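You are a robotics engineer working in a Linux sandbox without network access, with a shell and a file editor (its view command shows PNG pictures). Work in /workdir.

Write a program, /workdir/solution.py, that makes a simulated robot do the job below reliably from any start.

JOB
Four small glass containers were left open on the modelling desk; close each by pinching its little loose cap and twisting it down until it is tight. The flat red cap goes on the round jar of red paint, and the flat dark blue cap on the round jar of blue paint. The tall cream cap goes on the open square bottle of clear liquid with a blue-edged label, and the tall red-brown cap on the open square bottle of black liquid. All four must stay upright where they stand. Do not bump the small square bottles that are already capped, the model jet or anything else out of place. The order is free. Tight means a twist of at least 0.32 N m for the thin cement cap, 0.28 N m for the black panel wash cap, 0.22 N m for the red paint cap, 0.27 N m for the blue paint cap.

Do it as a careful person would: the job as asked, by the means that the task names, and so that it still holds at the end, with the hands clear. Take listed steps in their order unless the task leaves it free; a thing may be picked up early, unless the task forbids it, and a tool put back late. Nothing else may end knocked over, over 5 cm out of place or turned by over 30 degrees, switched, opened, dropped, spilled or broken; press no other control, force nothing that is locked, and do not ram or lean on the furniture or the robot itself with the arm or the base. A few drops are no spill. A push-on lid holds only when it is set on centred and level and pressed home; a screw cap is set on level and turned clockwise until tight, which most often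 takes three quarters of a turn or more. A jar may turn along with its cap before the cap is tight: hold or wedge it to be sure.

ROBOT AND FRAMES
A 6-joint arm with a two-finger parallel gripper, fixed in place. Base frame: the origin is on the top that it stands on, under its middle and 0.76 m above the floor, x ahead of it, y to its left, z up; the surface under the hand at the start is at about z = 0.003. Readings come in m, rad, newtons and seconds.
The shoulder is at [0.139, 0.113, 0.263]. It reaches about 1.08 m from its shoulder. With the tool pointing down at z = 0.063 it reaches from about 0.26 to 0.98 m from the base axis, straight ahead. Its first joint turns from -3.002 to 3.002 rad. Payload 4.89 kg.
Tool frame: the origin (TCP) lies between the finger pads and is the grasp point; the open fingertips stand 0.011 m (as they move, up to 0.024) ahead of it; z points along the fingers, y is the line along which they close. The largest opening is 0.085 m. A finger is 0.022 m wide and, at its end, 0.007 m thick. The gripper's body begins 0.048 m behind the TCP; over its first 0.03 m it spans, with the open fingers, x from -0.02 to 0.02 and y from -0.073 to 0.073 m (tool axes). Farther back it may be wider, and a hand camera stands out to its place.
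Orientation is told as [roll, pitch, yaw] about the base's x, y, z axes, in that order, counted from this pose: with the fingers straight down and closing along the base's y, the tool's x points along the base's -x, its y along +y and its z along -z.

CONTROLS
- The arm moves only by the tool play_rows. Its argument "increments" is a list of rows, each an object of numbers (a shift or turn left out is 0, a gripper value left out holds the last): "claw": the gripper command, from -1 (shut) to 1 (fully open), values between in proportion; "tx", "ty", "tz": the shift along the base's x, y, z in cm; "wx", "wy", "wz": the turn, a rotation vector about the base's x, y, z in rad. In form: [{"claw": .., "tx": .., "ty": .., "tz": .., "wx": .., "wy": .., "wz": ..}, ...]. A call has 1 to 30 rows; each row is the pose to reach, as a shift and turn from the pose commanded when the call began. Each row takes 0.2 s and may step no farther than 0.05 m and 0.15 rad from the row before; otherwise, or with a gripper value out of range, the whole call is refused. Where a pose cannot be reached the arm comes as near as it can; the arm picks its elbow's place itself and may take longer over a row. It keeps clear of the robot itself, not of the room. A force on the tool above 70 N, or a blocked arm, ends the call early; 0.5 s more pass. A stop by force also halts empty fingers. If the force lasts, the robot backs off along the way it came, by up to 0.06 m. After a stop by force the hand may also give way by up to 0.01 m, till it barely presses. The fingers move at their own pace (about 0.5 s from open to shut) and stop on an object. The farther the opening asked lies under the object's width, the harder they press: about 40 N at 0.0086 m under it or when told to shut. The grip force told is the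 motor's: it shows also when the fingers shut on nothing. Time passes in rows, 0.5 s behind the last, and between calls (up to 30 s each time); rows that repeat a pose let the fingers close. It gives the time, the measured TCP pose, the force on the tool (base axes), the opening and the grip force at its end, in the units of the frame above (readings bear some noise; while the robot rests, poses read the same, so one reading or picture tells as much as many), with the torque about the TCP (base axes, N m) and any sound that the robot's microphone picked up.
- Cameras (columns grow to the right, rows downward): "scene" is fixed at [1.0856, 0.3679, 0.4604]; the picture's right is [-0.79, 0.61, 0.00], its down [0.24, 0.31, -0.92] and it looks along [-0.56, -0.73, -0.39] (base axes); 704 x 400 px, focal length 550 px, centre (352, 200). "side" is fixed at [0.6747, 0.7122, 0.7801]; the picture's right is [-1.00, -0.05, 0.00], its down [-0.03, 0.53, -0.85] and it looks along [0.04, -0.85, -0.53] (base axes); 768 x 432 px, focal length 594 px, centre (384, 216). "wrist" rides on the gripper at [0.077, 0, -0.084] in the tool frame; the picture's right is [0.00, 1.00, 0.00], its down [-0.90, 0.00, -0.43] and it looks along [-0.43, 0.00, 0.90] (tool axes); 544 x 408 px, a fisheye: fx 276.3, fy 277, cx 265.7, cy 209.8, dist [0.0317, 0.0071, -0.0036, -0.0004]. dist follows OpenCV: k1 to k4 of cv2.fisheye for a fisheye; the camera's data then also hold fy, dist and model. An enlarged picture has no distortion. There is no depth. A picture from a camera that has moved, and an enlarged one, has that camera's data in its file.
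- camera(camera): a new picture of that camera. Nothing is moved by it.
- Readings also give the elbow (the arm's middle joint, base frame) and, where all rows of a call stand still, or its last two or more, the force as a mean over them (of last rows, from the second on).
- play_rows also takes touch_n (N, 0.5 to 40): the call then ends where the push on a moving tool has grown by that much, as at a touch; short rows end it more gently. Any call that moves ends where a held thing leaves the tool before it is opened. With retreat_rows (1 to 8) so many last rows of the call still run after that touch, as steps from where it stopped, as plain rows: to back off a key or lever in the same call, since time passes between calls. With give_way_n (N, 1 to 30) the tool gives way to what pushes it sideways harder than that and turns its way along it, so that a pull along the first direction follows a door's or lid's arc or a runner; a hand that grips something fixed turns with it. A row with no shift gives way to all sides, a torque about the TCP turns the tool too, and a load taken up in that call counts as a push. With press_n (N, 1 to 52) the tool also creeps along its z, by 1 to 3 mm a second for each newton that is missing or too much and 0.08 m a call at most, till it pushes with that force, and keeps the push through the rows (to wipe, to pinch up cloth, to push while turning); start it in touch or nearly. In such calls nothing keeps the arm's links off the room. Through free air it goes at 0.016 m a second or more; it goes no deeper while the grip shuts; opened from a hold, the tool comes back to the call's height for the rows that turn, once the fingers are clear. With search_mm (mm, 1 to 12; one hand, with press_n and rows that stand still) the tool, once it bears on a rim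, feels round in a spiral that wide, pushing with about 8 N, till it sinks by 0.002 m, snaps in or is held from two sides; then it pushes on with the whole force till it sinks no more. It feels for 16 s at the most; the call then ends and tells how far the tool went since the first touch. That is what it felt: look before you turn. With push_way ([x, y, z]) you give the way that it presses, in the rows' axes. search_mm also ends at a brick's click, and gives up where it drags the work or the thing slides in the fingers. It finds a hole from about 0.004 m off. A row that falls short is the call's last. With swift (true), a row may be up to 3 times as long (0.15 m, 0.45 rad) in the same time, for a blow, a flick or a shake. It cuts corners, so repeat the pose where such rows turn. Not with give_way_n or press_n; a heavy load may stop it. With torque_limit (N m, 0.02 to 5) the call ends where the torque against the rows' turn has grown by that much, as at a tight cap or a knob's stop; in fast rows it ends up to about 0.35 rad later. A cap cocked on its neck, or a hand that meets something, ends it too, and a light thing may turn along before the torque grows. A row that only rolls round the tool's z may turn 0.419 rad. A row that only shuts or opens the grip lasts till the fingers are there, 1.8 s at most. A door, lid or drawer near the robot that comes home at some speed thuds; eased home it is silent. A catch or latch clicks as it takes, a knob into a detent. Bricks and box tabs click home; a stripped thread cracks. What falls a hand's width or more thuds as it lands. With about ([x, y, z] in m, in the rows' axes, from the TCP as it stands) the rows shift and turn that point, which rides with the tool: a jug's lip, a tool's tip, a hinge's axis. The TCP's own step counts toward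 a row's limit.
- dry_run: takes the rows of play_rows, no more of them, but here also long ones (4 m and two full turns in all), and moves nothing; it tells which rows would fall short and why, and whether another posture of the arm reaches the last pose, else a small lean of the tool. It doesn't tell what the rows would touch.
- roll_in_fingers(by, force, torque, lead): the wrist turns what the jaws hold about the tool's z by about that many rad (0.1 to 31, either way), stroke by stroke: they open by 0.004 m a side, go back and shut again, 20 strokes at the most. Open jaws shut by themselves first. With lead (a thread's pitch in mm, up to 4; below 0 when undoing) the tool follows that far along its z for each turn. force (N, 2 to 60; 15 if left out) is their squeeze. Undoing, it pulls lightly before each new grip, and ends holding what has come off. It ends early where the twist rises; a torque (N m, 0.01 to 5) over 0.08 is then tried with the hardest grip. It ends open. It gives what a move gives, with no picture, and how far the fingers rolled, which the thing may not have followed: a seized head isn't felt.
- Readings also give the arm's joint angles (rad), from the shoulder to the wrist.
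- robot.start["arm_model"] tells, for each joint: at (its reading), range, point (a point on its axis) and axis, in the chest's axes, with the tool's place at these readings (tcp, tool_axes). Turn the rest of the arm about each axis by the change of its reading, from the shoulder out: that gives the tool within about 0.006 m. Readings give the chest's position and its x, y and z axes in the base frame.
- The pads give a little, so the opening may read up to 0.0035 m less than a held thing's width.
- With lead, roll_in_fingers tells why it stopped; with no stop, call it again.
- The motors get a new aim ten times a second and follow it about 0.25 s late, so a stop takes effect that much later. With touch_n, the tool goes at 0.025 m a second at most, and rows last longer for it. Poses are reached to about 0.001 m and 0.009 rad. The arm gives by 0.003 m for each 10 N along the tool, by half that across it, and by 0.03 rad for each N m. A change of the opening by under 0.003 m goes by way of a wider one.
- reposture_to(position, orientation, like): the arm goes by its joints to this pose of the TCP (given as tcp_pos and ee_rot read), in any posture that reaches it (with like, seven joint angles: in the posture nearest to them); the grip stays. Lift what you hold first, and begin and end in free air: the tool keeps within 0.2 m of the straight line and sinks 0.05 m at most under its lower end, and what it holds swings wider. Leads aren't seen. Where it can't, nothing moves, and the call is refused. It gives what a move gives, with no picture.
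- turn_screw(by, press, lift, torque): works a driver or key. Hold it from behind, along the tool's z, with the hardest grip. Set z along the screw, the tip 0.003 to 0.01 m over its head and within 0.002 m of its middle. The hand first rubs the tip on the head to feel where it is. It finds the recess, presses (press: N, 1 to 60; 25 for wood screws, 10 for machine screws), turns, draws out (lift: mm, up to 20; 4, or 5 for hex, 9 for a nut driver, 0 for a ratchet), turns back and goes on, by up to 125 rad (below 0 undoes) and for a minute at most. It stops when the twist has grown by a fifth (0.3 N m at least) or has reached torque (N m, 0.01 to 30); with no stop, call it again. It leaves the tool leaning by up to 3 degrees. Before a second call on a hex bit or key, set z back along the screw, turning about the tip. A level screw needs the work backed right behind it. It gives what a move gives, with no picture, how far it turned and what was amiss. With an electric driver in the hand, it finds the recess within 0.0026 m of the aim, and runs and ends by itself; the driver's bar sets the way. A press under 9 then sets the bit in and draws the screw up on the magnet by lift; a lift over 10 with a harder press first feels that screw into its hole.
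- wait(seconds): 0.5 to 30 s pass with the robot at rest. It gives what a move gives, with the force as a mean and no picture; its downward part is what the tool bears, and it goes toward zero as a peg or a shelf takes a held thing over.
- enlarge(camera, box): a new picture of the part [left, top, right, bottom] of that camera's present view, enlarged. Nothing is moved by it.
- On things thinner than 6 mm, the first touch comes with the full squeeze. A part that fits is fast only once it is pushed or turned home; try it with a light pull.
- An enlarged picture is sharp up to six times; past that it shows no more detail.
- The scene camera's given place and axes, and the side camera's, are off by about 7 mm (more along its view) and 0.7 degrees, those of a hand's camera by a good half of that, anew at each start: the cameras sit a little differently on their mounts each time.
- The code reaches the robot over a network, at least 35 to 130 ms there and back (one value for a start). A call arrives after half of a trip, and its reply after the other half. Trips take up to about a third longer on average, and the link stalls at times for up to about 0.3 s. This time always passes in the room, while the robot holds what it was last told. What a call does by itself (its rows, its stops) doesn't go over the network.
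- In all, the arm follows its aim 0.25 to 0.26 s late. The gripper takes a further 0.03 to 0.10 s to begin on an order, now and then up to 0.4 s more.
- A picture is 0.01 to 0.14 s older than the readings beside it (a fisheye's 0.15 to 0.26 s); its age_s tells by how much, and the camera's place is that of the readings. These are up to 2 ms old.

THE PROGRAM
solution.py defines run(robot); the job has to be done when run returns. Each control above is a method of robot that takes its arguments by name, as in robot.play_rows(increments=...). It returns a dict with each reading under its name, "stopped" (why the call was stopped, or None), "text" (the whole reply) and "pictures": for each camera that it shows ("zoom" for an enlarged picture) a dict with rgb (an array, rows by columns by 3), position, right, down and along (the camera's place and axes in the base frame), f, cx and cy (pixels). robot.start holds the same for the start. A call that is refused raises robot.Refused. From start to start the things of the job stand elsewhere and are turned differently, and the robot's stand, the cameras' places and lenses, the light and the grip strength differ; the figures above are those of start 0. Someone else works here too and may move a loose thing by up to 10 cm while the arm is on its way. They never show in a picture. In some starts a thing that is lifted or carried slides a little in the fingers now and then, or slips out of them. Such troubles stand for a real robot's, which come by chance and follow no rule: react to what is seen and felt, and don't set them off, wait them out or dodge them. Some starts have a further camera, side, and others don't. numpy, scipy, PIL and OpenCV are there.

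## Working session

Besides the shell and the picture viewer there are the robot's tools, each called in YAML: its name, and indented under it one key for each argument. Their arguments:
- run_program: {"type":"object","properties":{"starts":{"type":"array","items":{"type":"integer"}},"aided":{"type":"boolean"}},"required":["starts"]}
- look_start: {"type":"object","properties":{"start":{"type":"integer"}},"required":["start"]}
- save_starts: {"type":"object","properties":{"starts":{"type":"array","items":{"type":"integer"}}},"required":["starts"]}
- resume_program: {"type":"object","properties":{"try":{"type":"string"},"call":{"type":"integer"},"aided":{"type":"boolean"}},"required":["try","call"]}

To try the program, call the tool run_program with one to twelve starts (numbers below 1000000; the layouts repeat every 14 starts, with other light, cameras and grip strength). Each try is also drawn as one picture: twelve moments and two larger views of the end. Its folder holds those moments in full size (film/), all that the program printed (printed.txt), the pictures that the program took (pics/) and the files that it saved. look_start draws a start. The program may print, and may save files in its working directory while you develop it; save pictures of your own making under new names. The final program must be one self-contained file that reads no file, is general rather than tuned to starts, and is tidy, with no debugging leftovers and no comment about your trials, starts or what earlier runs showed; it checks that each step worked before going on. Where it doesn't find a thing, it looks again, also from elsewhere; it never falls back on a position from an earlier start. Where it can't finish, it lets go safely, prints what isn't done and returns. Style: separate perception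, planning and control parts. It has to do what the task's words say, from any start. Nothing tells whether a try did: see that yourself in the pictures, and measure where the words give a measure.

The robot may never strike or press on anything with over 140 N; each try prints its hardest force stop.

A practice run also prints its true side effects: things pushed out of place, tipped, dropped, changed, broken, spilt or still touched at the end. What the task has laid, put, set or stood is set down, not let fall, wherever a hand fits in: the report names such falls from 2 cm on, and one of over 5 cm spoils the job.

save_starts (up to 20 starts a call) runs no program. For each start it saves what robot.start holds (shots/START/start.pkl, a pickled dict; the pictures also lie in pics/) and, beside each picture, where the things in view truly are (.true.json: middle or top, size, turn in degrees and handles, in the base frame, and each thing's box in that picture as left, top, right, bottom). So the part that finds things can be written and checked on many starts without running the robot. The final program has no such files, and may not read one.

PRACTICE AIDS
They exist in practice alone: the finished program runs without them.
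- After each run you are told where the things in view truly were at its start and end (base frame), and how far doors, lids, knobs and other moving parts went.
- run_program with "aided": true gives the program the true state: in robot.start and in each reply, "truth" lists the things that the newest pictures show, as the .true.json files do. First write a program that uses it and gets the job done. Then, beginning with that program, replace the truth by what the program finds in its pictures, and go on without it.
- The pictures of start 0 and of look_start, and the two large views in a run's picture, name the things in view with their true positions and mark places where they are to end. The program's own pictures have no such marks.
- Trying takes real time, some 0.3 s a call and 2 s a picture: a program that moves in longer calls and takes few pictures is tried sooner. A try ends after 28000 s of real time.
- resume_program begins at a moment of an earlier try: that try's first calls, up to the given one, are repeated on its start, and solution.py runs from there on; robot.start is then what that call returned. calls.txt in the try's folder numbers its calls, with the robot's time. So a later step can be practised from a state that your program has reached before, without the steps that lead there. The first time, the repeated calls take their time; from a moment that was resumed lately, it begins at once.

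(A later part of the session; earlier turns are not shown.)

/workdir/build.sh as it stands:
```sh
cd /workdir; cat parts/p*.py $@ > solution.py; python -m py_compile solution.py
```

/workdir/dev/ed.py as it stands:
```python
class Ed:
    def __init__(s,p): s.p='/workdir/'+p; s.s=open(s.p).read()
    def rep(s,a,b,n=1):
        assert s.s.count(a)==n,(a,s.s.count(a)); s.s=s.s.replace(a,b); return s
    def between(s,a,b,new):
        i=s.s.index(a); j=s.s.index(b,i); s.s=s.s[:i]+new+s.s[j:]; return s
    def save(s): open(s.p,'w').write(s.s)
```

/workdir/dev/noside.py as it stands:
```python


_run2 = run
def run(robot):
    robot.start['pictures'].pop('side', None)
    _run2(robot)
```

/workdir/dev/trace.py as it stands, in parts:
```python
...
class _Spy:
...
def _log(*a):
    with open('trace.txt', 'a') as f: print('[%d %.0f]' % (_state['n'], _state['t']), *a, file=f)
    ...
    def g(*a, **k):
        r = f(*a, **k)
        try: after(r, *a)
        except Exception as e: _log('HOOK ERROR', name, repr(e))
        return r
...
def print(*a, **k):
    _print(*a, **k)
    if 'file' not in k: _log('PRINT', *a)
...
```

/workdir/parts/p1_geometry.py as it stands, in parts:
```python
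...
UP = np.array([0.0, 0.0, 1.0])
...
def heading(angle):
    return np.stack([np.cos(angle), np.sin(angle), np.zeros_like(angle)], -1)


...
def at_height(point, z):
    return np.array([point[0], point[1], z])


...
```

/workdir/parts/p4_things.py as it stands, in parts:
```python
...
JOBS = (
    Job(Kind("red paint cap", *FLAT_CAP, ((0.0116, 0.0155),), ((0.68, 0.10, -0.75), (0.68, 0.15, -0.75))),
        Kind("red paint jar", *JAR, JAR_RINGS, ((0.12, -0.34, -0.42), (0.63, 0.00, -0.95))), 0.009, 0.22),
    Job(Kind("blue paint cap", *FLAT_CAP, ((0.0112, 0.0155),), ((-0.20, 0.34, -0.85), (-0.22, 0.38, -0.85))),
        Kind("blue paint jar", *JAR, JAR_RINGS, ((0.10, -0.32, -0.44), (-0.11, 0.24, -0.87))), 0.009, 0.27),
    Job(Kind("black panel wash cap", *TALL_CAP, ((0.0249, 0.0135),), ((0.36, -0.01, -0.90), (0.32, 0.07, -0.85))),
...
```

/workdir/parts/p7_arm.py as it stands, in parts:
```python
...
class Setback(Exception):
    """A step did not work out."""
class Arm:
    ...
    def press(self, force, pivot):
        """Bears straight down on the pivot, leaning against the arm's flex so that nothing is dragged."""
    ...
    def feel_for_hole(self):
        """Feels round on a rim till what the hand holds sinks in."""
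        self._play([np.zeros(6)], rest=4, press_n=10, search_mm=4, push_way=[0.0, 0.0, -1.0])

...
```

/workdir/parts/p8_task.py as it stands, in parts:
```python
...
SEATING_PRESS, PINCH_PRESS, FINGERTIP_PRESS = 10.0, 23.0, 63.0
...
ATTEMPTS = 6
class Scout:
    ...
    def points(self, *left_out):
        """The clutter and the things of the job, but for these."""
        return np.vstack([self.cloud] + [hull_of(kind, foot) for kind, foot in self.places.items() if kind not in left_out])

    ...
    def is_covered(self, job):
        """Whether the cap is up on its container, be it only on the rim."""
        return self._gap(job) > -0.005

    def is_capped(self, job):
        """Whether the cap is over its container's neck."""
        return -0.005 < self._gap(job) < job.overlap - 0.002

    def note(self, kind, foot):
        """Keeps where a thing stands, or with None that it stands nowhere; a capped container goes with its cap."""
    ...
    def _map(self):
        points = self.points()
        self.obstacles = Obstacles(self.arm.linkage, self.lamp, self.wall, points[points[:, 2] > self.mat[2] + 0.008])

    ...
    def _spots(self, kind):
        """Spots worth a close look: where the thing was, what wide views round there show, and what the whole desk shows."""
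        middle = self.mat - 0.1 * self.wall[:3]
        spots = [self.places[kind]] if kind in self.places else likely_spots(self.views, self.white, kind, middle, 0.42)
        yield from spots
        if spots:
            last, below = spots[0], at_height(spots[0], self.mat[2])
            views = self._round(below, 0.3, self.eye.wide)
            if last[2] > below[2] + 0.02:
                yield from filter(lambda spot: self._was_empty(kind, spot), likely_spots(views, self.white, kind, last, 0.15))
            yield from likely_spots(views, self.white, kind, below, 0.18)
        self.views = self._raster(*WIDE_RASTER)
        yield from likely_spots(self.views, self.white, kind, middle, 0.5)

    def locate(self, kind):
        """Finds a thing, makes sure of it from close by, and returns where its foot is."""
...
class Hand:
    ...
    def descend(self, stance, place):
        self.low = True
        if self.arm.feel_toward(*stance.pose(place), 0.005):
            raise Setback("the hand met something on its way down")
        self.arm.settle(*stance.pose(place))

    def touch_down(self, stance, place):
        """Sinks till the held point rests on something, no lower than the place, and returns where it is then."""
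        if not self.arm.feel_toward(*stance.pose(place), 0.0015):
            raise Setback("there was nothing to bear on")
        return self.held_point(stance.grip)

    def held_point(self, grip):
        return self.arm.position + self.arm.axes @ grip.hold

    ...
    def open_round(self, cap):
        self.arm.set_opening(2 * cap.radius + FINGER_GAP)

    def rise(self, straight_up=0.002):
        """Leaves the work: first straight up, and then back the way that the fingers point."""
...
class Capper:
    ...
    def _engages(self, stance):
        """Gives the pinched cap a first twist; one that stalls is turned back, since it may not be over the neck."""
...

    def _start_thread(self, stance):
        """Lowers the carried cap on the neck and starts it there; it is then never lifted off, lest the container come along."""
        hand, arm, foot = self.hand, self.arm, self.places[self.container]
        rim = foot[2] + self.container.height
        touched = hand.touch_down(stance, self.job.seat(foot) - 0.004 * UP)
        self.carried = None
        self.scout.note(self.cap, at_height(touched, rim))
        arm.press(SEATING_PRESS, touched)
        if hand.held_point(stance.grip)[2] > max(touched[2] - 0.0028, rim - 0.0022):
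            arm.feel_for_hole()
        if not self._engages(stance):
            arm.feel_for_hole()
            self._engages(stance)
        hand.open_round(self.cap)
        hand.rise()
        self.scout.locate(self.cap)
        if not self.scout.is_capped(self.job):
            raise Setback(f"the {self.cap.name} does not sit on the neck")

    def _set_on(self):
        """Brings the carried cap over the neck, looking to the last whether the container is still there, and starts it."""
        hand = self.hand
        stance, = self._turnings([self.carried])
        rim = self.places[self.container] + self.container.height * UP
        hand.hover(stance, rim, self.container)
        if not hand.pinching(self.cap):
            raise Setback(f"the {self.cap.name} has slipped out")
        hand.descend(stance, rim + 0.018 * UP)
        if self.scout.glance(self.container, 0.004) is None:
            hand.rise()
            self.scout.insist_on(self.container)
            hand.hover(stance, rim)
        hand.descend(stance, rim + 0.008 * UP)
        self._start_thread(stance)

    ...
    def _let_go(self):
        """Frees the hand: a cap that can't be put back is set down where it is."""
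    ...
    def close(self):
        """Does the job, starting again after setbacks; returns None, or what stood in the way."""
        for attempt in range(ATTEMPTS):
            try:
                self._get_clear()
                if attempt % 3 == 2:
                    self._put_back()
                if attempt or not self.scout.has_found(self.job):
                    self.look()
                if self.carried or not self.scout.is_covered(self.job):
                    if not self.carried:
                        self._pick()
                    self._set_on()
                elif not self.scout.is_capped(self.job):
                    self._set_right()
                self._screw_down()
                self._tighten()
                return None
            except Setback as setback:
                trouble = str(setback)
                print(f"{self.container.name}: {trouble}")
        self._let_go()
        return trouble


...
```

```bash
cd /workdir && awk '/glance black panel wash cap/ && !s {s=1} s {print; if (++n>150) exit}' runs/037_start109/trace.txt | grep -v "set_opening" | cut -c1-150 | head -110; grep -h "cpu " runs/037*/trace.txt; grep -c "route" runs/037*/trace.txt
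```

```text
[497 1069] glance black panel wash cap [ 0.7 -0.1  0. ] match 0.65 err None
[498 1073] down yaw 330 pitch 0 bank 0 sweep 0 hold [ 0.  0. 35.] cost 0.84
[507 1084] glance black panel wash [ 0.5 -0.1  0. ] match 0.55 err None
[508 1087] down yaw 0 pitch 0 bank 0 sweep 130 hold [-0.   0.  35.5] cost 0.51
[509 1087] glance black panel wash [1.1 0.1 0. ] match 0.28 err None
[513 1091] down yaw 0 pitch 0 bank 0 sweep 130 hold [-0.   0.  35.5] cost 0.51
[514 1094]     _follow p [ 791.5 -357.3   87.7] roll -36 F [ 0.1 -0.6  0.2] w 0.0264 stopped in row 8: the force on the tool changed by
[514 1094]   touch [ 791.7 -357.2   52.2] above aim 13.9
[514 1094]   gap 10.0 [ 791.7 -357.2   52.3]
[515 1095]     press p [ 791.4 -357.3   87.5] roll -36 F [1.3 0.3 8.7] w 0.0264 
[516 1112]     feel_for_hole p [ 787.5 -349.5   83.7] roll -35 F [-2.6 -2.3  8.3] w 0.0264 
[516 1112] time: 1111.9
tcp_pos: [0.7875, -0.3495, 0.0837]
ee_rot: [-0.006, 0.008, 0.0]
force: [-2.6, -2.3, 8.3]
mean force: [0.06, -0.15, 8.03]
ft_torque: [0.04, 0.04, -0.03]
width: 0.0264
finger_force: 37.7
joint angles: [-0.613, 0.963, 0.0, 1.084, 2.042, 1.58, -0.613]
elbow: [0.3512, -0.1953, 0.5056]
joints
[517 1114]     press p [ 787.1 -349.7   83.5] roll -35 F [-1.5 -0.2 20.7] w 0.0264 
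[518 1115]     press p [ 787.1 -349.7   83.5] roll -35 F [-2.6 -0.9 22.4] w 0.0264 
[519 1116]     press p [ 787.  -349.7   83.5] roll -35 F [ 0.8 -0.3 22.4] w 0.0264 
[520 1120]     twist p [ 787.3 -349.9   83.2] roll 5 F [ 1.6 -0.8 22.3] w 0.0264 
[521 1122]   engages True
[530 1138] fit black panel wash cap 3 [ 786.2 -349.8   48.6] match 0.72 err None
[530 1138]   gap 6.3 [ 786.2 -349.8   48.6]
[532 1142] glance red paint cap [ 0.  -0.7  0. ] match 0.67 err None
[534 1144] glance blue paint cap [-0.  1.  0.] match 0.66 err None
[536 1147] glance thin cement cap [-0.2  0.8  0. ] match 0.50 err None
[540 1157] glance black panel wash cap [ 0.4 -0.1  0. ] match 0.63 err None
[541 1161] down yaw 0 pitch 0 bank 0 sweep 130 hold [ 0.  0. 35.] cost 0.51
[543 1164]     press p [ 786.3 -349.4   83.3] roll -36 F [-0.5 -1.4 19.4] w 0.0269 
[544 1165]     press p [ 786.3 -349.4   83.3] roll -36 F [ 0.2 -0.2 21. ] w 0.0269 
[545 1167]     press p [ 786.3 -349.4   83.3] roll -36 F [-1.   0.1 23.1] w 0.0269 
[546 1171]     twist p [ 786.7 -349.4   81.9] roll 95 F [ 0.7  2.5 23.3] w 0.0269 
[547 1173]   slid [0.5 0.4 4.8]
[547 1173]   gap 4.8 [ 786.8 -349.3   47.1]
[551 1182]     press p [ 786.4 -349.5   82. ] roll -35 F [-0.7  1.3 20.5] w 0.0269 
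[552 1183]     press p [ 786.4 -349.4   81.9] roll -35 F [-0.1 -0.4 19.6] w 0.0269 
[553 1184]     press p [ 786.4 -349.4   81.9] roll -35 F [-0.9  0.4 23.6] w 0.0269 
[554 1189]     twist p [ 786.7 -349.5   80.4] roll 95 F [-3.3  0.  24.3] w 0.0269 
[555 1190]   slid [0.  0.3 3.2]
[555 1190]   gap 3.3 [ 786.3 -349.5   45.6]
[563 1203]     press p [ 785.9 -349.7   80.7] roll -35 F [ 0.8 -1.4 18.5] w 0.027 
[564 1204]     press p [ 786.  -349.7   80.7] roll -35 F [-1.3 -0.2 22.6] w 0.027 
[565 1209]     twist p [ 786.3 -349.9   79.1] roll 94 F [-0.4 -0.3 23.2] w 0.027 
[566 1210]   slid [-0.1 -0.1  1.6]
[566 1210]   gap 1.8 [ 786.1 -349.8   44.1]
[570 1220]     press p [ 786.3 -349.7   78.9] roll -35 F [-0.1  1.5 20.1] w 0.0267 
[571 1221]     press p [ 786.3 -349.8   78.9] roll -35 F [-1.4  2.8 22.2] w 0.0267 
[572 1222]     press p [ 786.3 -349.7   78.9] roll -35 F [ 0.1 -0.9 21.6] w 0.0267 
[573 1226]     twist p [ 786.3 -349.6   78.1] roll 45 F [-0.6 -0.5  2.9] w 0.0267 stopped in row 13: the torque grew by the amount a
[573 1226]   slid [0.2 0.3 0.9]
[573 1226]   gap 0.8 [ 786.4 -349.5   43.1]
[578 1234]     press p [ 786.4 -349.2   78.4] roll -35 F [ 0.4 -0.4 19.8] w 0.0267 
[579 1235]     press p [ 786.4 -349.1   78.4] roll -35 F [ 0.  -1.2 21.1] w 0.0267 
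[580 1236]     twist p [ 786.4 -349.3   78.4] roll -34 F [-1.2  0.1  3.6] w 0.0267 stopped in row 2: the torque grew by the amount as
[581 1238]   slid [0.3 0.2 1.1]
[581 1238]   gap 0.8 [ 786.5 -349.6   43.1]
[590 1254] fit black panel wash cap 3 [ 785.8 -351.    42.9] match 0.71 err None
[590 1254]   gap 0.7 [ 785.8 -351.    42.9]
[596 1268] down yaw 0 pitch 0 bank 0 sweep 20 hold [ 0.   0.  24.2] cost 1.05
[597 1271]     _follow p [ 786.3 -351.2   92.9] roll -35 F [-0.4  0.1  0.3] w 0.0 stopped in row 10: the force on the tool changed b
[597 1271]   touch [ 786.3 -351.2   68.7] above aim 5.4
[598 1274]     press p [ 786.3 -351.2   92.2] roll -35 F [-0.7  1.4 53.5] w 0.0 
[599 1275]     press p [ 786.2 -351.1   92.1] roll -35 F [-0.9  2.2 63.1] w 0.0 
[600 1276]     twist p [ 786.3 -351.4   92.7] roll -26 F [-0.9  0.6  7.1] w 0.0 stopped in row 3: the torque grew by the amount as
[604 1280] glance black panel wash cap [-0.2  1.   0. ] match 0.61 err None
[604 1280]   gap 0.7 [ 785.6 -350.    42.9]
[605 1283] PRINT red paint jar: closed and tight
[605 1283] PRINT blue paint jar: closed and tight
[605 1283] PRINT black panel wash: closed and tight
[605 1283] PRINT thin cement: closed and tight
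[605 1283] cpu 320 rss 444
[717 1338] cpu 298 rss 447
[662 1274] cpu 255 rss 470
[605 1283] cpu 320 rss 444
[637 1224] cpu 247 rss 443
[678 1333] cpu 322 rss 567
[2264 4953] cpu 1571 rss 509
[761 1429] cpu 295 rss 469
runs/037_start107/trace.txt:0
runs/037_start108/trace.txt:0
runs/037_start109/trace.txt:1
runs/037_start110/trace.txt:0
runs/037_start111/trace.txt:0
runs/037_start112/trace.txt:1
runs/037_start113/trace.txt:0
```

```bash
cd /workdir && sed -n 203,235p runs/037_start113/trace.txt | cut -c1-150; cat > dev/t38.py <<'EOF'
import glob,re,sys,numpy as np
num=lambda s: np.array([float(x) for x in re.findall(r'-?\d+\.?\d*',s)])
for f in sorted(sum([glob.glob(f'/workdir/runs/{r}_start*/trace.txt') for r in sys.argv[1:]],[])):
    L=open(f).read().split('\n'); out=[]
    for i,l in enumerate(L):
        if ' touch [' in l and 'gap' in L[i+1] and 'fit' not in L[i+1]:
            t=num(l.split('touch')[1]); name=[x for x in L[:i] if 'glance' in x][-1].split('glance ')[1][:5]
            ps=[x for x in L[i+2:i+40] if ' p [' in x]; fe=[k for k,x in enumerate(ps[:8]) if 'feel_for' in x]
            s=f'{name} {t[3]:.1f}'
            for k in fe:
                d=num(ps[k].split(' p ')[1])[:3]-num(ps[k-1].split(' p ')[1])[:3]; s+=' SEARCH %.1f dz %.1f'%(np.hypot(*d[:2]),d[2])
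            fit=[x for x in L[i:] if ' fit ' in x][0]; g=num(fit.split('[')[2]); s+=' off %.1f'%np.hypot(*(g[:2]-t[:2]))
            out.append(s)
    print(f.split('/')[3][4:],' | '.join(out))
EOF
python dev/t38.py 029 037 | cut -c1-220
```

```text
[438 833]     press p [ 700.7 -437.    92.4] roll -44 F [-2.4  2.4 63.8] w 0.0 
[439 834]     press p [ 700.7 -436.9   92.4] roll -44 F [-1.7 -0.2 61.9] w 0.0 
[440 836]     twist p [ 700.5 -437.5   92.3] roll -25 F [-1.7 -1.7 60.8] w 0.0 
[444 841] glance thin cement cap [-0.4  1.5  0. ] match 0.48 err None
[444 841]   gap 0.1 [ 699.9 -435.    41.8]
[450 850] down yaw 0 pitch 0 bank 0 sweep 20 hold [ 0.   0.  24.2] cost 1.05
[451 853]     _follow p [ 699.8 -434.9   92.9] roll -44 F [ 0.4 -0.4  1.4] w 0.0 stopped in row 11: the force on the tool changed b
[451 853]   touch [ 699.8 -434.9   68.7] above aim 6.0
[452 856]     press p [ 699.8 -435.    92.4] roll -44 F [-1.8  1.9 54.7] w 0.0 
[453 858]     press p [ 699.8 -435.    92.3] roll -44 F [-0.4  0.4 54.1] w 0.0 
[454 859]     press p [ 700.3 -435.5   92.9] roll -44 F [-0.3  0.5  7.4] w 0.0 stopped in row 4: the force on the tool passed its
[458 863] glance thin cement cap [-1.2  0.6  0. ] match 0.51 err None
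[458 863]   gap 0.1 [ 698.7 -434.4   41.8]
[467 874] down yaw 0 pitch 0 bank 0 sweep 20 hold [ 0.   0.  24.2] cost 1.05
[468 877]     _follow p [ 699.2 -434.1   93.2] roll -44 F [-0.3  0.5  0.5] w 0.0 stopped in row 10: the force on the tool changed b
[468 877]   touch [ 699.2 -434.1   69. ] above aim 6.3
[469 880]     press p [ 699.  -434.3   92.3] roll -44 F [ 0.1  3.7 56.2] w 0.0 
[470 881]     press p [ 699.1 -434.2   92.1] roll -44 F [ 0.5  1.5 59.5] w 0.0 
[471 882]     press p [ 699.1 -434.1   92.3] roll -44 F [ 0.5  1.5 61.6] w 0.0 
[472 883]     twist p [ 699.3 -434.1   92.8] roll -41 F [-0.3  0.3  5.7] w 0.0 stopped in row 2: the torque grew by the amount as
[476 887] glance thin cement cap [-0.1  1.1  0. ] match 0.49 err None
[476 887]   gap 0.1 [ 698.6 -433.3   41.8]
[486 900] down yaw 0 pitch 0 bank 0 sweep 20 hold [ 0.   0.  24.2] cost 1.05
[487 902]     _follow p [ 699.2 -432.8   93.2] roll -44 F [-0.4 -0.1 -0.9] w 0.0 stopped in row 10: the force on the tool changed b
[487 902]   touch [ 699.2 -432.8   69. ] above aim 6.3
[488 905]     press p [ 699.2 -432.9   92.2] roll -44 F [-3.6  5.6 58.3] w 0.0 
[489 906]     press p [ 699.2 -432.7   92.2] roll -44 F [-1.1  1.7 58.4] w 0.0 
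[490 908]     press p [ 699.1 -432.8   92.2] roll -44 F [-0.8  1.8 59.4] w 0.0 
[491 909]     press p [ 699.1 -432.7   92.2] roll -44 F [ 0.   0.6 62. ] w 0.0 
[492 910]     twist p [ 699.1 -433.3   92.9] roll -41 F [-0.3  0.2  5.1] w 0.0 stopped in row 3: the torque grew by the amount as
[496 914] glance thin cement cap [-1.5  1.2  0. ] match 0.52 err None
[496 914]   gap 0.1 [ 697.1 -432.1   41.8]
[497 920]     set_opening p [ 699.8 -431.8  168. ] roll -41 F [-0.1 -0.3  0.6] w 0.0388 
start100 
start101 
start102 
start103 
start104 
start105 
start106 
start107 thin  10.0 off 0.9 | blue  13.1 off 2.1 | black 10.2 off 0.2 | red p 8.4 off 0.9
start108 thin  9.5 off 2.1 | blue  6.8 off 1.7 | red p 13.2 off 4.0 | black 10.3 off 0.8
start109 thin  10.9 off 1.5 | blue  13.3 SEARCH 3.2 dz -4.9 off 3.3 | red p 12.7 off 1.3 | black 13.9 SEARCH 8.7 dz -3.8 off 9.2
start110 thin  10.9 off 1.6 | blue  7.1 off 0.1 | red p 12.5 off 2.9 | black 9.5 off 0.6
start111 thin  15.7 off 2.5 | red p 10.0 off 1.9 | blue  9.1 off 1.3 | black 5.1 off 2.3
start112 thin  11.0 off 1.2 | red p 9.4 off 3.1 | black 13.6 SEARCH 3.4 dz -3.8 off 2.7
start113 blue  6.1 off 0.9 | thin  14.7 off 0.3 | red p 6.9 off 1.7 | black 12.2 SEARCH 2.5 dz -4.1 off 3.4
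```

```bash
cd /workdir && python - <<'EOF'
import sys; sys.path.insert(0,'dev')
from ed import Ed
e=Ed('parts/p8_task.py')
e.between('    def _start_thread(self, stance):','    def _set_on(self):','''    def _work_in(self, stance, touched):
        """Works the pinched cap, which has just touched the neck, over it and into the thread."""
        hand, arm, rim = self.hand, self.arm, self.places[self.container][2] + self.container.height
        arm.press(SEATING_PRESS, touched)
        if hand.held_point(stance.grip)[2] > max(touched[2] - 0.0028, rim - 0.0022):
            arm.feel_for_hole()
        if not self._engages(stance):
            arm.feel_for_hole()
            self._engages(stance)

    def _start_thread(self, stance):
        """Lowers the carried cap on the neck and starts it there; it is then never lifted off, lest the container come along.

        A touch below the seat means that the cap has slid up between the fingers, whose tips must not bear on the container.
        """
        hand, foot = self.hand, self.places[self.container]
        seat = self.job.seat(foot)
        touched = hand.touch_down(stance, seat - 0.014 * UP)
        self.carried = None
        self.scout.note(self.cap, at_height(touched, foot[2] + self.container.height))
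        if touched[2] > seat[2]:
            self._work_in(stance, touched)
        hand.open_round(self.cap)
        hand.rise()
        self.scout.locate(self.cap)
        if not self.scout.is_capped(self.job):
            raise Setback(f"the {self.cap.name} does not sit on the neck")

''')
e.rep('hand.descend(stance, rim + 0.008 * UP)','hand.descend(stance, rim + 0.011 * UP)')
e.rep('''        yield from spots
        if spots:''','''        yield from spots
        yield from [job.seat(self.places[job.container]) + 0.005 * UP for job in JOBS
                    if kind is job.cap and job.container in self.places and not self.is_covered(job)]
        if spots:''')
e.rep('''"""Spots worth a close look: where the thing was, what wide views round there show, and what the whole desk shows."""''',
      '''"""Spots worth a close look: where the thing was or belongs, and what wide views round there and of the desk show."""''')
e.rep('''        for attempt in range(ATTEMPTS):
            try:''','''        troubles = []
        for attempt in range(ATTEMPTS):
            try:''')
e.rep('''                trouble = str(setback)
                print(f"{self.container.name}: {trouble}")
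        self._let_go()
        return trouble
''','''                troubles.append(str(setback))
                print(f"{self.container.name}: {setback}")
                if troubles.count(troubles[-1]) > 2:
                    break
        self._let_go()
        return troubles[-1]
''')
e.save()
EOF
sed -n '/def _spots/,/def glance/p' parts/p8_task.py; grep -n "moved\|PRINT" runs/027_start51/trace.txt runs/028_start51/trace.txt | head -20 | cut -c1-200
```

```text
    def _spots(self, kind):
        """Spots worth a close look: where the thing was or belongs, and what wide views round there and of the desk show."""
        middle = self.mat - 0.1 * self.wall[:3]
        spots = [self.places[kind]] if kind in self.places else likely_spots(self.views, self.white, kind, middle, 0.42)
        yield from spots
        yield from [job.seat(self.places[job.container]) + 0.005 * UP for job in JOBS
                    if kind is job.cap and job.container in self.places and not self.is_covered(job)]
        if spots:
            last, below = spots[0], at_height(spots[0], self.mat[2])
            views = self._round(below, 0.3, self.eye.wide)
            if last[2] > below[2] + 0.02:
                yield from filter(lambda spot: self._was_empty(kind, spot), likely_spots(views, self.white, kind, last, 0.15))
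            yield from likely_spots(views, self.white, kind, below, 0.18)
        self.views = self._raster(*WIDE_RASTER)
        yield from likely_spots(self.views, self.white, kind, middle, 0.5)

    def locate(self, kind):
        """Finds a thing, makes sure of it from close by, and returns where its foot is."""
        missed = []
        for spot in self._spots(kind):
            target = spot + kind.rings[0][0] * UP
            views = self._round(target, 0.2, lambda: self.eye.close(target, 0.07))
            foot = identify(views, self.white, kind, spot) if len(views) > 1 else None
            if foot is not None:
                for vacated in [foot] + [old for old in missed[:1] if np.linalg.norm(old - foot) < 0.12]:
                    self._vacate(kind, vacated)
                self.note(kind, foot)
                return foot
            missed.append(spot)
        self.note(kind, None)
        raise Setback(f"the {kind.name} can't be found")

    def glance(self, kind, within):
runs/028_start51/trace.txt:366:[646 1258] PRINT red paint jar: closed and tight
runs/028_start51/trace.txt:367:[646 1258] PRINT blue paint jar: closed and tight
runs/028_start51/trace.txt:368:[646 1258] PRINT black panel wash: closed and tight
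runs/028_start51/trace.txt:369:[646 1258] PRINT thin cement: closed and tight
```

```bash
cd /workdir; grep -v "^\[.*\]     " runs/027_start51/trace.txt | grep -v "fit \|gap" | cut -c1-170 | head -60; cat runs/027_start51/printed.txt | head
```

```text
[6 15] lamp [ 401. -189.  -15.] mat [ 680. -155.    0.] 2
[65 86] survey 28 lamp [ 394. -192.   -9.] wall [ 17.7 999.8   0.  564. ] mount [-0.8 -0.2  6.1  1.8 -1.4 -0.8] level 0.0054838873983292236 115044
[133 308] glance thin cement cap [0.5 0.7 0. ] match 0.65 err [1.1 0.6 1. ]
[136 314] TRUE MOVE red paint jar [0.664, -0.475, 0.024] [0.758, -0.466, 0.024]
[140 318] down yaw 265 pitch -24 bank 0 sweep 0 hold [ 6.9  0.  39.5] cost 1.47
[143 322] TRUE _pick None () thin cement cap cap z [66. 92.] [-179.0] container [ 817. -407.   28.] [-103.0]
[149 329] glance thin cement [2.  0.9 0. ] match 0.56 err [ 0.7 -0.1 -0.8]
[157 348] cpu 117 rss 435
Traceback (most recent call last):
  File "solution.py", line 1641, in run
    try: _run(_Spy(robot))
         ~~~~^^^^^^^^^^^^^
  File "solution.py", line 1562, in run
    close_all(troubles)
```

```bash
cd /workdir && cat > dev/shift.py <<'EOF'


# ---- dev: make the program believe things stand elsewhere, to exercise its recovery ----
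_rng = np.random.default_rng(5)
def _fake(scout, kinds):
    foot = scout.places[kinds[0]]; pts = scout.points(*kinds); pts = pts[(pts[:, 2] > scout.mat[2] + 0.012) & (pts[:, 3] < 0.005)]
    for _ in range(500):
        d = _rng.uniform(0.04, 0.1) * heading(np.float64(_rng.uniform(0, 7)))
        p = foot + d
        if np.linalg.norm(pts[:, :2] - p[:2], axis=1).min() > 0.04 and p @ scout.wall[:3] + scout.wall[3] > 0.1:
            for k in kinds: scout.places[k] = scout.places[k] + d
            scout._map(); _log('FAKE', kinds[0].name, d * 1000); return
    _log('NO FAKE', kinds[0].name)
_done = set()
def _once(name, index, pick):
    f = getattr(Capper, name)
    def g(s, *a):
        if s.job is JOBS[index] and (name, index) not in _done:
            _done.add((name, index)); _fake(s.scout, pick(s))
        return f(s, *a)
    setattr(Capper, name, g)
_once('_pick', 0, lambda s: [s.cap])
_once('_pick', 3, lambda s: [s.container])
_once('_pick', 1, lambda s: [s.container])
_once('_pick', 2, lambda s: [s.cap])
_once('_screw_down', 0, lambda s: [s.container, s.cap])
_once('_tighten', 2, lambda s: [s.container, s.cap])
EOF
sh build.sh dev/trace.py dev/shift.py dev/noside.py; rm -rf runs/037_start112/pics runs/027_*/pics runs/028_*/pics
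```

```text
(no output)
```

run_program:
  starts: [1016,1004]
  aided: true

```text
start 1016: the program ran to its end; ended at 1883 s after 907 calls; force stops 0; side effects: none; picture: runs/039_start1016/film.png
truly, at the start (base frame, m): black panel wash middle [0.767, -0.473, 0.028], turned -133.0 degrees; thin cement middle [0.823, -0.369, 0.028], turned -147.0 degrees; red paint jar middle [0.701, -0.411, 0.024], turned -46.0 degrees; blue paint jar middle [0.89, -0.33, 0.024], turned 180.0 degrees; grey panel wash middle [0.6, -0.43, 0.028], turned -150.0 degrees; port wing middle [0.567, -0.087, 0.072], turned -138.0 degrees; cockpit canopy middle [0.64, -0.044, 0.012], turned 172.0 degrees; desk lamp shade middle [0.395, -0.19, 0.283], turned to 0.0 degrees (shut 0.0, open 45.0); port wheel middle [0.613, -0.144, 0.035], turned -150.0 degrees; port tailplane middle [0.519, -0.177, 0.061], turned to 0.0 degrees (shut 0.0, open 16.0); model jet middle [0.686, -0.159, 0.075], turned -150.0 degrees; missile pylon middle [0.72, -0.105, 0.031], turned -136.0 degrees; work mat middle [0.679, -0.148, 0.004], turned 180.0 degrees; turntable plate middle [0.697, -0.162, 0.02], turned to -0.0 degrees (shut 0.0, open 360.0); masking marker middle [0.343, -0.073, 0.009], turned -180.0 degrees; paint turntable middle [0.697, -0.162, 0.009], turned -180.0 degrees
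truly, at the end (base frame, m): black panel wash middle [0.767, -0.47, 0.028], turned -130.0 degrees; thin cement middle [0.82, -0.366, 0.028], turned -147.0 degrees; red paint jar middle [0.699, -0.413, 0.024], turned -56.0 degrees; blue paint jar middle [0.891, -0.33, 0.024], turned 163.0 degrees; grey panel wash middle [0.6, -0.43, 0.028], turned -150.0 degrees; model jet middle [0.686, -0.159, 0.075], turned -150.0 degrees; port wing middle [0.567, -0.087, 0.072], turned -138.0 degrees; starboard wing middle [0.69, -0.298, 0.072], turned 18.0 degrees; missile pylon middle [0.72, -0.105, 0.031], turned -136.0 degrees; port wheel middle [0.613, -0.144, 0.035], turned -150.0 degrees; turntable plate middle [0.697, -0.162, 0.02], turned to 0.0 degrees (shut 0.0, open 360.0); paint turntable middle [0.697, -0.162, 0.009], turned 180.0 degrees; work mat middle [0.679, -0.148, 0.004], turned 180.0 degrees; port tailplane middle [0.519, -0.177, 0.061], turned to 0.0 degrees (shut 0.0, open 16.0); starboard tailplane middle [0.589, -0.296, 0.061], turned to 0.0 degrees (shut 0.0, open 16.0); cockpit canopy middle [0.64, -0.044, 0.012], turned 172.0 degrees
truly, parts that move: desk lamp shade turns from 0 (shut) to 45 (open) degrees: 0 at the start, 0 to 0 on the way, 0 at the end; port tailplane turns from 0 (shut) to 16 (open) degrees: 0 at the start, 0 to 0 on the way, 0 at the end; turntable plate turns from 0 (shut) to 360 (open) degrees: -0 at the start, -0 to -0 on the way, 0 at the end; starboard tailplane turns from 0 (shut) to 16 (open) degrees: 0 at the start, 0 to 0 on the way, 0 at the end; port wing spar turns from 48 (shut) to 0 (open) degrees: 0 at the start, 0 to 0 on the way, 0 at the end; speaker key slides from 0 (shut) to 2 (open) mm: -0 at the start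, -0 to -0 on the way, -0 at the end; airbrush trigger slides from 0 (shut) to 3 (open) mm: -0 at the start, -0 to -0 on the way, -0 at the end; starboard wing spar turns from 48 (shut) to 0 (open) degrees: 0 at the start, 0 to 0 on the way, 0 at the end
thin cement: the thin cement has been moved
blue paint jar: the blue paint jar has been moved
blue paint jar: there is no room for the hand
red paint jar: the red paint cap has been moved
red paint jar: the red paint cap has been moved
black panel wash: the black panel wash cap has been moved
black panel wash: there was nothing to bear on
red paint jar: closed and tight
blue paint jar: closed and tight
black panel wash: closed and tight
thin cement: closed and tight

start 1004: the program ran to its end; ended at 2510 s after 1267 calls; force stops 0; side effects: none; picture: runs/039_start1004/film.png
truly, at the start (base frame, m): black panel wash middle [0.792, -0.352, 0.028], turned -20.0 degrees; thin cement middle [0.78, -0.475, 0.028], turned 166.0 degrees; red paint jar middle [0.698, -0.412, 0.024], turned -85.0 degrees; blue paint jar middle [0.874, -0.366, 0.024], turned 173.0 degrees; grey panel wash middle [0.6, -0.43, 0.028], turned -150.0 degrees; port wing middle [0.567, -0.087, 0.072], turned -138.0 degrees; port wing spar middle [0.603, -0.113, 0.072], turned to 0.0 degrees (shut 48.0, open 0.0); cockpit canopy middle [0.64, -0.044, 0.012], turned 172.0 degrees; missile pylon middle [0.72, -0.105, 0.031], turned -136.0 degrees; port wheel middle [0.613, -0.144, 0.035], turned -150.0 degrees; red paint cap middle [0.8, -0.04, 0.012], turned 180.0 degrees; model jet middle [0.686, -0.159, 0.075], turned -150.0 degrees; work mat middle [0.679, -0.148, 0.004], turned 180.0 degrees; port tailplane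 middle [0.519, -0.177, 0.061], turned to 0.0 degrees (shut 0.0, open 16.0); turntable plate middle [0.697, -0.162, 0.02], turned to -0.0 degrees (shut 0.0, open 360.0); paint turntable middle [0.697, -0.162, 0.009], turned -180.0 degrees
truly, at the end (base frame, m): black panel wash middle [0.793, -0.37, 0.028], turned -14.0 degrees; thin cement middle [0.777, -0.474, 0.028], turned 167.0 degrees; red paint jar middle [0.698, -0.416, 0.024], turned -95.0 degrees; blue paint jar middle [0.871, -0.369, 0.024], turned 154.0 degrees; grey panel wash middle [0.6, -0.43, 0.028], turned -150.0 degrees; model jet middle [0.686, -0.159, 0.075], turned -150.0 degrees; port wing middle [0.567, -0.087, 0.072], turned -138.0 degrees; starboard wing middle [0.69, -0.298, 0.072], turned 18.0 degrees; missile pylon middle [0.72, -0.105, 0.031], turned -136.0 degrees; port wheel middle [0.613, -0.144, 0.035], turned -150.0 degrees; turntable plate middle [0.697, -0.162, 0.02], turned to 0.0 degrees (shut 0.0, open 360.0); paint turntable middle [0.697, -0.162, 0.009], turned -180.0 degrees; work mat middle [0.679, -0.148, 0.004], turned -180.0 degrees; port tailplane middle [0.519, -0.177, 0.061], turned to 0.0 degrees (shut 0.0, open 16.0); starboard tailplane middle [0.589, -0.296, 0.061], turned to 0.0 degrees (shut 0.0, open 16.0); cockpit canopy middle [0.64, -0.044, 0.012], turned 173.0 degrees
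truly, parts that move: port wing spar turns from 48 (shut) to 0 (open) degrees: 0 at the start, 0 to 0 on the way, 0 at the end; port tailplane turns from 0 (shut) to 16 (open) degrees: 0 at the start, 0 to 0 on the way, 0 at the end; turntable plate turns from 0 (shut) to 360 (open) degrees: -0 at the start, -0 to -0 on the way, 0 at the end; desk lamp shade turns from 0 (shut) to 45 (open) degrees: 0 at the start, 0 to 0 on the way, 0 at the end; starboard tailplane turns from 0 (shut) to 16 (open) degrees: 0 at the start, 0 to 0 on the way, 0 at the end; airbrush trigger slides from 0 (shut) to 3 (open) mm: -0 at the start, -0 to -0 on the way, -0 at the end; speaker key slides from 0 (shut) to 2 (open) mm: -0 at the start, -0 to -0 on the way, -0 at the end; starboard wing spar turns from 48 (shut) to 0 (open) degrees: 0 at the start, 0 to 0 on the way, 0 at the end
thin cement: the thin cement has been moved
blue paint jar: the blue paint jar has been moved
blue paint jar: there is no room for the hand
red paint jar: the red paint cap has been moved
red paint jar: the red paint cap has been moved
black panel wash: the black panel wash cap has been moved
black panel wash: the fingers did not close on the black panel wash cap
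black panel wash: the fingers did not close on the black panel wash cap
black panel wash: the fingers did not close on the black panel wash cap
black panel wash: there was nothing to bear on
red paint jar: closed and tight
blue paint jar: closed and tight
black panel wash: closed and tight
thin cement: closed and tight
```

```bash
cd /workdir && f=runs/039_start1004/trace.txt; grep -n "find_lamp\|\] lamp\|survey" $f runs/039_start1016/trace.txt | cut -c1-170; n=$(grep -n "wash cap has been moved" $f | head -1 | cut -d: -f1); sed -n "$n,$((n+125))p" $f | cut -c1-185
```

```text
runs/039_start1004/trace.txt:1:[0 0] find_lamp 2 None
runs/039_start1004/trace.txt:2:[3 6] find_lamp 2 None
runs/039_start1004/trace.txt:3:[6 12] find_lamp 2 [ 402.  -181.  6286.2]
runs/039_start1004/trace.txt:5:[11 23] find_lamp 4 [ 393.  -184.  6268.2]
runs/039_start1004/trace.txt:6:[14 31] find_lamp 4 [ 400.  -186.  6268.2]
runs/039_start1004/trace.txt:7:[14 31] lamp [ 400.  -186.  6268.2] mat [ 680. -155.    0.] 2
runs/039_start1004/trace.txt:8:[73 118] survey 28 lamp [ 392.  -193.  6283.2] wall [ 26.2 999.7   0.  558. ] mount [ 2.2  0.5  4.1 -3.7 -0.1  2.8] level 0.005037542528979
runs/039_start1016/trace.txt:1:[0 0] find_lamp 2 None
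runs/039_start1016/trace.txt:2:[3 6] find_lamp 2 None
runs/039_start1016/trace.txt:3:[6 12] find_lamp 2 [ 393.  -182.  6286.2]
runs/039_start1016/trace.txt:5:[11 22] find_lamp 4 [ 392.  -189.  6283.2]
runs/039_start1016/trace.txt:6:[14 32] find_lamp 4 [ 392.  -189.  6283.2]
runs/039_start1016/trace.txt:7:[14 32] lamp [ 392.  -189.  6283.2] mat [ 680. -140.    0.] 2
runs/039_start1016/trace.txt:8:[73 115] survey 28 lamp [ 393.  -192.  6283.2] wall [  -0. 1000.    0.  582.] mount [-1.6  3.   2.6  0.5 -3.2  0.6] level 0.005406771857650
[732 1564] PRINT black panel wash: the black panel wash cap has been moved
[738 1575] fit black panel wash cap 3 [ 790.4 -357.4   38.5] match 0.42 err [ -79.6 -237.4   33.5]
[738 1575]   gap -3.4 [ 790.4 -357.4   38.5]
[740 1578] glance red paint cap [-1.4  0.2  0. ] match 0.69 err [ 0.9 -0.5 -1.7]
[742 1580] glance blue paint cap [-0.3  0.6  0. ] match 0.67 err [ 0.2 -1.7 -0.3]
[744 1583] glance thin cement cap [-0.3  0.3  0. ] match 0.49 err [ 0.2 -0.4  0. ]
[745 1588]     set_opening p [ 781.4 -437.2  203.4] roll -122 F [-0.1  0.3  0.5] w 0.0348 
[748 1592] glance black panel wash cap [-11.1   3.9   0. ] match 0.48 err [ -79.6 -237.4   33.5]
[754 1604] fit black panel wash cap 3 [ 790.5 -357.3   38.1] match 0.42 err [ -79.5 -237.3   33.1]
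[754 1604]   gap -3.8 [ 790.5 -357.3   38.1]
[760 1618] down yaw 0 pitch 0 bank 0 sweep 130 hold [ 0.  0. 35.] cost 0.51
[761 1619] TRUE MOVE black panel wash [0.792, -0.352, 0.028] [0.792, -0.358, 0.028]
[761 1619]     set_opening p [ 790.4 -357.6   73.1] roll -36 F [-0.3  1.   0.9] w 0.0204 
[762 1620]     set_opening p [ 790.5 -357.6   73.1] roll -36 F [ 0.  -0.5 -0.4] w 0.0348 
[762 1620] PRINT black panel wash: the fingers did not close on the black panel wash cap
[770 1635] fit black panel wash cap 3 [ 790.6 -362.5   39.5] match 0.43 err [ -79.4 -242.5   34.5]
[770 1635]   gap -2.4 [ 790.6 -362.5   39.5]
[772 1638] glance red paint cap [-1.1 -0.1  0. ] match 0.67 err [ 0.9 -0.5 -1.7]
[774 1640] glance blue paint cap [-0.1  0.1  0. ] match 0.64 err [ 0.2 -1.7 -0.3]
[776 1642] glance thin cement cap [-0.2 -0.   0. ] match 0.48 err [ 0.2 -0.4  0. ]
[777 1646]     set_opening p [ 736.5 -474.   200.5] roll 115 F [-0.9 -0.2  0.1] w 0.0348 
[783 1654] glance black panel wash cap [-12.    3.5   0. ] match 0.49 err [ -79.4 -242.5   34.5]
[789 1666] fit black panel wash cap 3 [ 790.4 -362.8   37.3] match 0.40 err [ -79.6 -242.8   32.3]
[789 1666]   rejected
[801 1687] fit black panel wash cap 3 [ 790.5 -362.8   38.2] match 0.40 err [ -79.5 -242.8   33.2]
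[801 1687]   gap -3.7 [ 790.5 -362.8   38.2]
[808 1702] down yaw 0 pitch 0 bank 0 sweep 130 hold [ 0.  0. 35.] cost 0.51
[809 1703]     set_opening p [ 790.6 -362.2   76.8] roll -36 F [-0.9 -0.2  4.9] w 0.0 
[810 1705]     set_opening p [ 790.6 -362.2   76.8] roll -36 F [0.5 0.5 0. ] w 0.0347 
[810 1705] PRINT black panel wash: the fingers did not close on the black panel wash cap
[818 1719] fit black panel wash cap 3 [ 790.6 -367.4   39.8] match 0.42 err [ -79.4 -247.4   34.8]
[818 1719]   rejected
[830 1740] fit black panel wash cap 3 [ 790.8 -367.8   37.4] match 0.41 err [ -79.2 -247.8   32.4]
[830 1740]   gap -4.5 [ 790.8 -367.8   37.4]
[832 1744] glance red paint cap [-0.5 -0.7  0. ] match 0.66 err [ 0.9 -0.5 -1.7]
[834 1746] glance blue paint cap [-0.2  0.2  0. ] match 0.64 err [ 0.2 -1.7 -0.3]
[836 1748] glance thin cement cap [0.1 0.1 0. ] match 0.48 err [ 0.2 -0.4  0. ]
[837 1752]     set_opening p [ 735.2 -473.7  199.9] roll 116 F [ 0.6  0.6 -0.7] w 0.0347 
[844 1762] glance black panel wash cap [-11.8   4.5   0. ] match 0.46 err [ -79.2 -247.8   32.4]
[850 1774] fit black panel wash cap 3 [ 790.6 -367.9   37.6] match 0.40 err [ -79.4 -247.9   32.6]
[850 1774]   rejected
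[862 1796] fit black panel wash cap 3 [ 790.9 -367.9   37.6] match 0.41 err [ -79.1 -247.9   32.6]
[862 1796]   gap -4.3 [ 790.9 -367.9   37.6]
[869 1811] down yaw 0 pitch 0 bank 0 sweep 130 hold [ 0.  0. 35.] cost 0.51
[870 1812]     set_opening p [ 791.2 -368.3   73.3] roll -36 F [-0.4 -1.2  0.1] w 0.0204 
[871 1813]     set_opening p [ 791.2 -368.4   73.3] roll -36 F [-0.6 -0.3 -0.4] w 0.0349 
[871 1813] PRINT black panel wash: the fingers did not close on the black panel wash cap
[938 1926] fit black panel wash cap 3 [ 791.1 -373.4   40. ] match 0.42 err [ -78.9 -253.4   35. ]
[938 1926]   rejected
[950 1947] fit black panel wash cap 3 [ 790.6 -373.5   37.8] match 0.40 err [ -79.4 -253.5   32.8]
[950 1947]   rejected
[956 1959] fit black panel wash cap 3 [ 929.8 -286.4   32.7] match 0.13 err [  59.8 -166.4   27.7]
[956 1959]   rejected
[962 1970] fit black panel wash cap 3 [ 921.  -274.6   46. ] match 0.17 err [  51.  -154.6   41. ]
[962 1970]   rejected
[968 1984] fit black panel wash cap 3 [ 777.3 -474.2   43.8] match 0.54 err [ -92.7 -354.2   38.8]
[968 1984]   rejected
[974 1996] fit black panel wash cap 3 [ 788.7 -367.8   11.1] match 0.42 err [ -81.3 -247.8    6.1]
[974 1996]   rejected
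[980 2009] fit black panel wash cap 3 [ 938.5 -293.2    0.1] match 0.25 err [  68.5 -173.2   -4.9]
[980 2009]   rejected
[986 2020] fit black panel wash cap 3 [ 941.9 -291.9   -2.5] match 0.29 err [  71.9 -171.9   -7.5]
[986 2020]   rejected
[992 2033] fit black panel wash cap 3 [ 602.3 -433.9   13.2] match 0.29 err [-267.7 -313.9    8.2]
[992 2033]   rejected
[1063 2151] fit black panel wash cap 3 [ 869.9 -120.9    3.5] match 0.79 err [-0.1 -0.9 -1.5]
[1069 2163] fit black panel wash 3 [ 792.3 -368.8    1.7] match 0.70 err [ 0.3 -0.8 -1.3]
[1070 2177]     set_opening p [ 752.7 -381.6  141.3] roll 121 F [ 0.1 -0.1 -0.2] w 0.0349 
[1074 2183] glance black panel wash cap [ 1.  -0.4  0. ] match 0.65 err [-0.1 -0.9 -1.5]
[1076 2188] down yaw 320 pitch 0 bank 0 sweep 0 hold [ 0.  0. 35.] cost 0.84
[1077 2189]     set_opening p [ 870.1 -121.1   37.3] roll 22 F [-0.4  0.   1.4] w 0.0267 
[1079 2192] TRUE _pick None () black panel wash cap cap z [ 79. 105.] [-180.0] container [ 792. -368.   28.] [-16.0]
[1085 2198] glance black panel wash [0.7 0.1 0. ] match 0.50 err [ 0.3 -0.8 -1.3]
[1086 2198] held hover black panel wash cap true-est in tool axes [ 1.  -0.1 -1.2] zspan 27.0
[1088 2203] down yaw 0 pitch 0 bank 0 sweep 130 hold [ 0.1 -0.  33.8] cost 0.51
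[1089 2203] glance black panel wash [1.1 0.4 0. ] match 0.30 err [ 0.3 -0.8 -1.3]
[1092 2206] down yaw 0 pitch 0 bank 0 sweep 130 hold [ 0.1 -0.  33.8] cost 0.51
[1093 2210]     _follow p [ 793.4 -368.8   81.3] roll -36 F [ 0.4 -0.4 -0.2] w 0.0267 stopped in row 15: the force on the tool changed b
[1093 2210]   touch [ 793.2 -368.7   47.5] above aim 19.8
[1093 2210]   gap 10.0 [ 793.2 -368.7   51.7]
[1094 2211]     press p [ 793.4 -368.8   81.3] roll -36 F [-0.7  0.5  9.7] w 0.0267 
[1095 2213]     press p [ 793.4 -368.8   81.2] roll -36 F [ 0.   0.2 21.1] w 0.0267 
[1096 2217]     twist p [ 793.2 -369.    80.8] roll 3 F [ 0.2 -1.6 21. ] w 0.0267 
[1097 2218]   engages True
[1098 2220]     set_opening p [ 793.8 -369.2   79.5] roll 4 F [-0.6 -0.6 -0.7] w 0.0349 
[1106 2235] fit black panel wash cap 3 [ 792.6 -369.7   47.1] match 0.74 err [-0.4 -0.7 -1.9]
[1106 2235]   gap 5.4 [ 792.6 -369.7   47.1]
[1106 2235] TRUE _set_on None () black panel wash cap cap z [49. 75.] [-180.0] container [ 793. -369.   28.] [-17.0]
[1108 2238] glance red paint cap [-1.3  0.3  0. ] match 0.69 err [ 0.9 -0.5 -1.7]
[1110 2240] glance blue paint cap [-0.9  0.9  0. ] match 0.66 err [ 0.2 -1.7 -0.3]
[1112 2242] glance thin cement cap [-0.1  0.1  0. ] match 0.47 err [ 0.2 -0.4  0. ]
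[1113 2246]     set_opening p [ 784.5 -434.9  199.4] roll -121 F [-0.9  0.8 -0.3] w 0.0349 
[1116 2250] glance black panel wash cap [1.  0.1 0. ] match 0.66 err [-0.4 -0.7 -1.9]
[1120 2257] down yaw 0 pitch 0 bank 0 sweep 130 hold [ 0.  0. 35.] cost 0.51
[1121 2258]     set_opening p [ 792.4 -369.6   82.3] roll -36 F [ 0.1 -0.3  0.7] w 0.0268 
[1122 2260]     press p [ 792.5 -369.5   82.2] roll -36 F [-2.4 -0.7 20.9] w 0.0268 
[1123 2262]     press p [ 792.4 -369.5   82.2] roll -36 F [ 1.2  0.1 20.5] w 0.0268 
[1124 2263]     press p [ 792.5 -369.6   82.2] roll -36 F [-2.   1.8 23.7] w 0.0268 
[1125 2264]     press p [ 792.4 -369.6   82.2] roll -36 F [ 1.5  0.1 22.6] w 0.0268 
[1126 2269]     twist p [ 792.7 -369.2   81. ] roll 94 F [ 1.1  0.1 22.1] w 0.0268 
[1128 2272]   slid [-0.6  0.5  4.1]
[1128 2272]   gap 3.9 [ 792.  -369.2   45.6]
[1129 2273]     set_opening p [ 792.2 -369.    81. ] roll 94 F [0.5 0.2 1.1] w 0.0347 
[1132 2279]     set_opening p [ 792.2 -369.2   81.4] roll -36 F [-0.3 -0.3 -0.1] w 0.0263 
[1133 2281]     press p [ 792.3 -369.2   81.3] roll -36 F [-1.1  2.4 21.9] w 0.0263 
[1134 2282]     press p [ 792.3 -369.2   81.3] roll -36 F [-2.4  2.1 22.7] w 0.0263 
[1135 2284]     press p [ 792.2 -369.2   81.3] roll -36 F [-0.2  1.2 22.4] w 0.0263 
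[1136 2288]     twist p [ 791.8 -369.5   79.9] roll 94 F [ 2.2  0.6 22.8] w 0.0263 
[1137 2290]   slid [-1.3  0.6  2.3]
[1137 2290]   gap 2.4 [ 791.3 -369.    44.1]
[1138 2291]     set_opening p [ 791.1 -369.    79.7] roll 94 F [ 0.2 -0.3 -0.3] w 0.0347 
[1141 2297]     set_opening p [ 791.  -369.1   79.2] roll -36 F [ 0.3 -0.3  0.7] w 0.0264 
[1142 2299]     press p [ 790.8 -368.9   79.2] roll -36 F [-2.2 -0.5 19. ] w 0.0264 
[1143 2301]     press p [ 790.7 -368.9   79.2] roll -36 F [ 1.8  0.4 20.1] w 0.0264 
[1144 2302]     press p [ 790.7 -368.8   79.2] roll -36 F [ 0.5 -1.5 22.8] w 0.0264 
[1145 2307]     twist p [ 791.5 -368.5   77.6] roll 94 F [-1.9  2.4 27.1] w 0.0264 
[1147 2309]   slid [0.2 0.4 3.2]
[1147 2309]   gap 0.9 [ 792.8 -369.3   42.6]
[1148 2311]     set_opening p [ 793.  -369.    80.1] roll 94 F [-0.2  0.7 -0.1] w 0.035 
[1153 2319]     set_opening p [ 792.5 -369.2   78.3] roll -36 F [-0.5  0.1  0.2] w 0.0262 
[1154 2321]     press p [ 792.7 -369.4   78.1] roll -36 F [-1.3  1.5 19.8] w 0.0262 
[1155 2322]     press p [ 792.6 -369.3   78.2] roll -36 F [-1.  -0.3 22.1] w 0.0262 
[1156 2326]     twist p [ 793.1 -369.    77.4] roll 52 F [-1.   0.6  3.5] w 0.0262 stopped in row 14: the torque grew by the amount a
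[1157 2327]   slid [0.4 0.1 0.7]
[1157 2327]   gap 0.0 [ 793.1 -369.6   41.7]
[1158 2328]     set_opening p [ 792.9 -369.    79.1] roll 52 F [-0.9 -0.2  0.1] w 0.0347 
```

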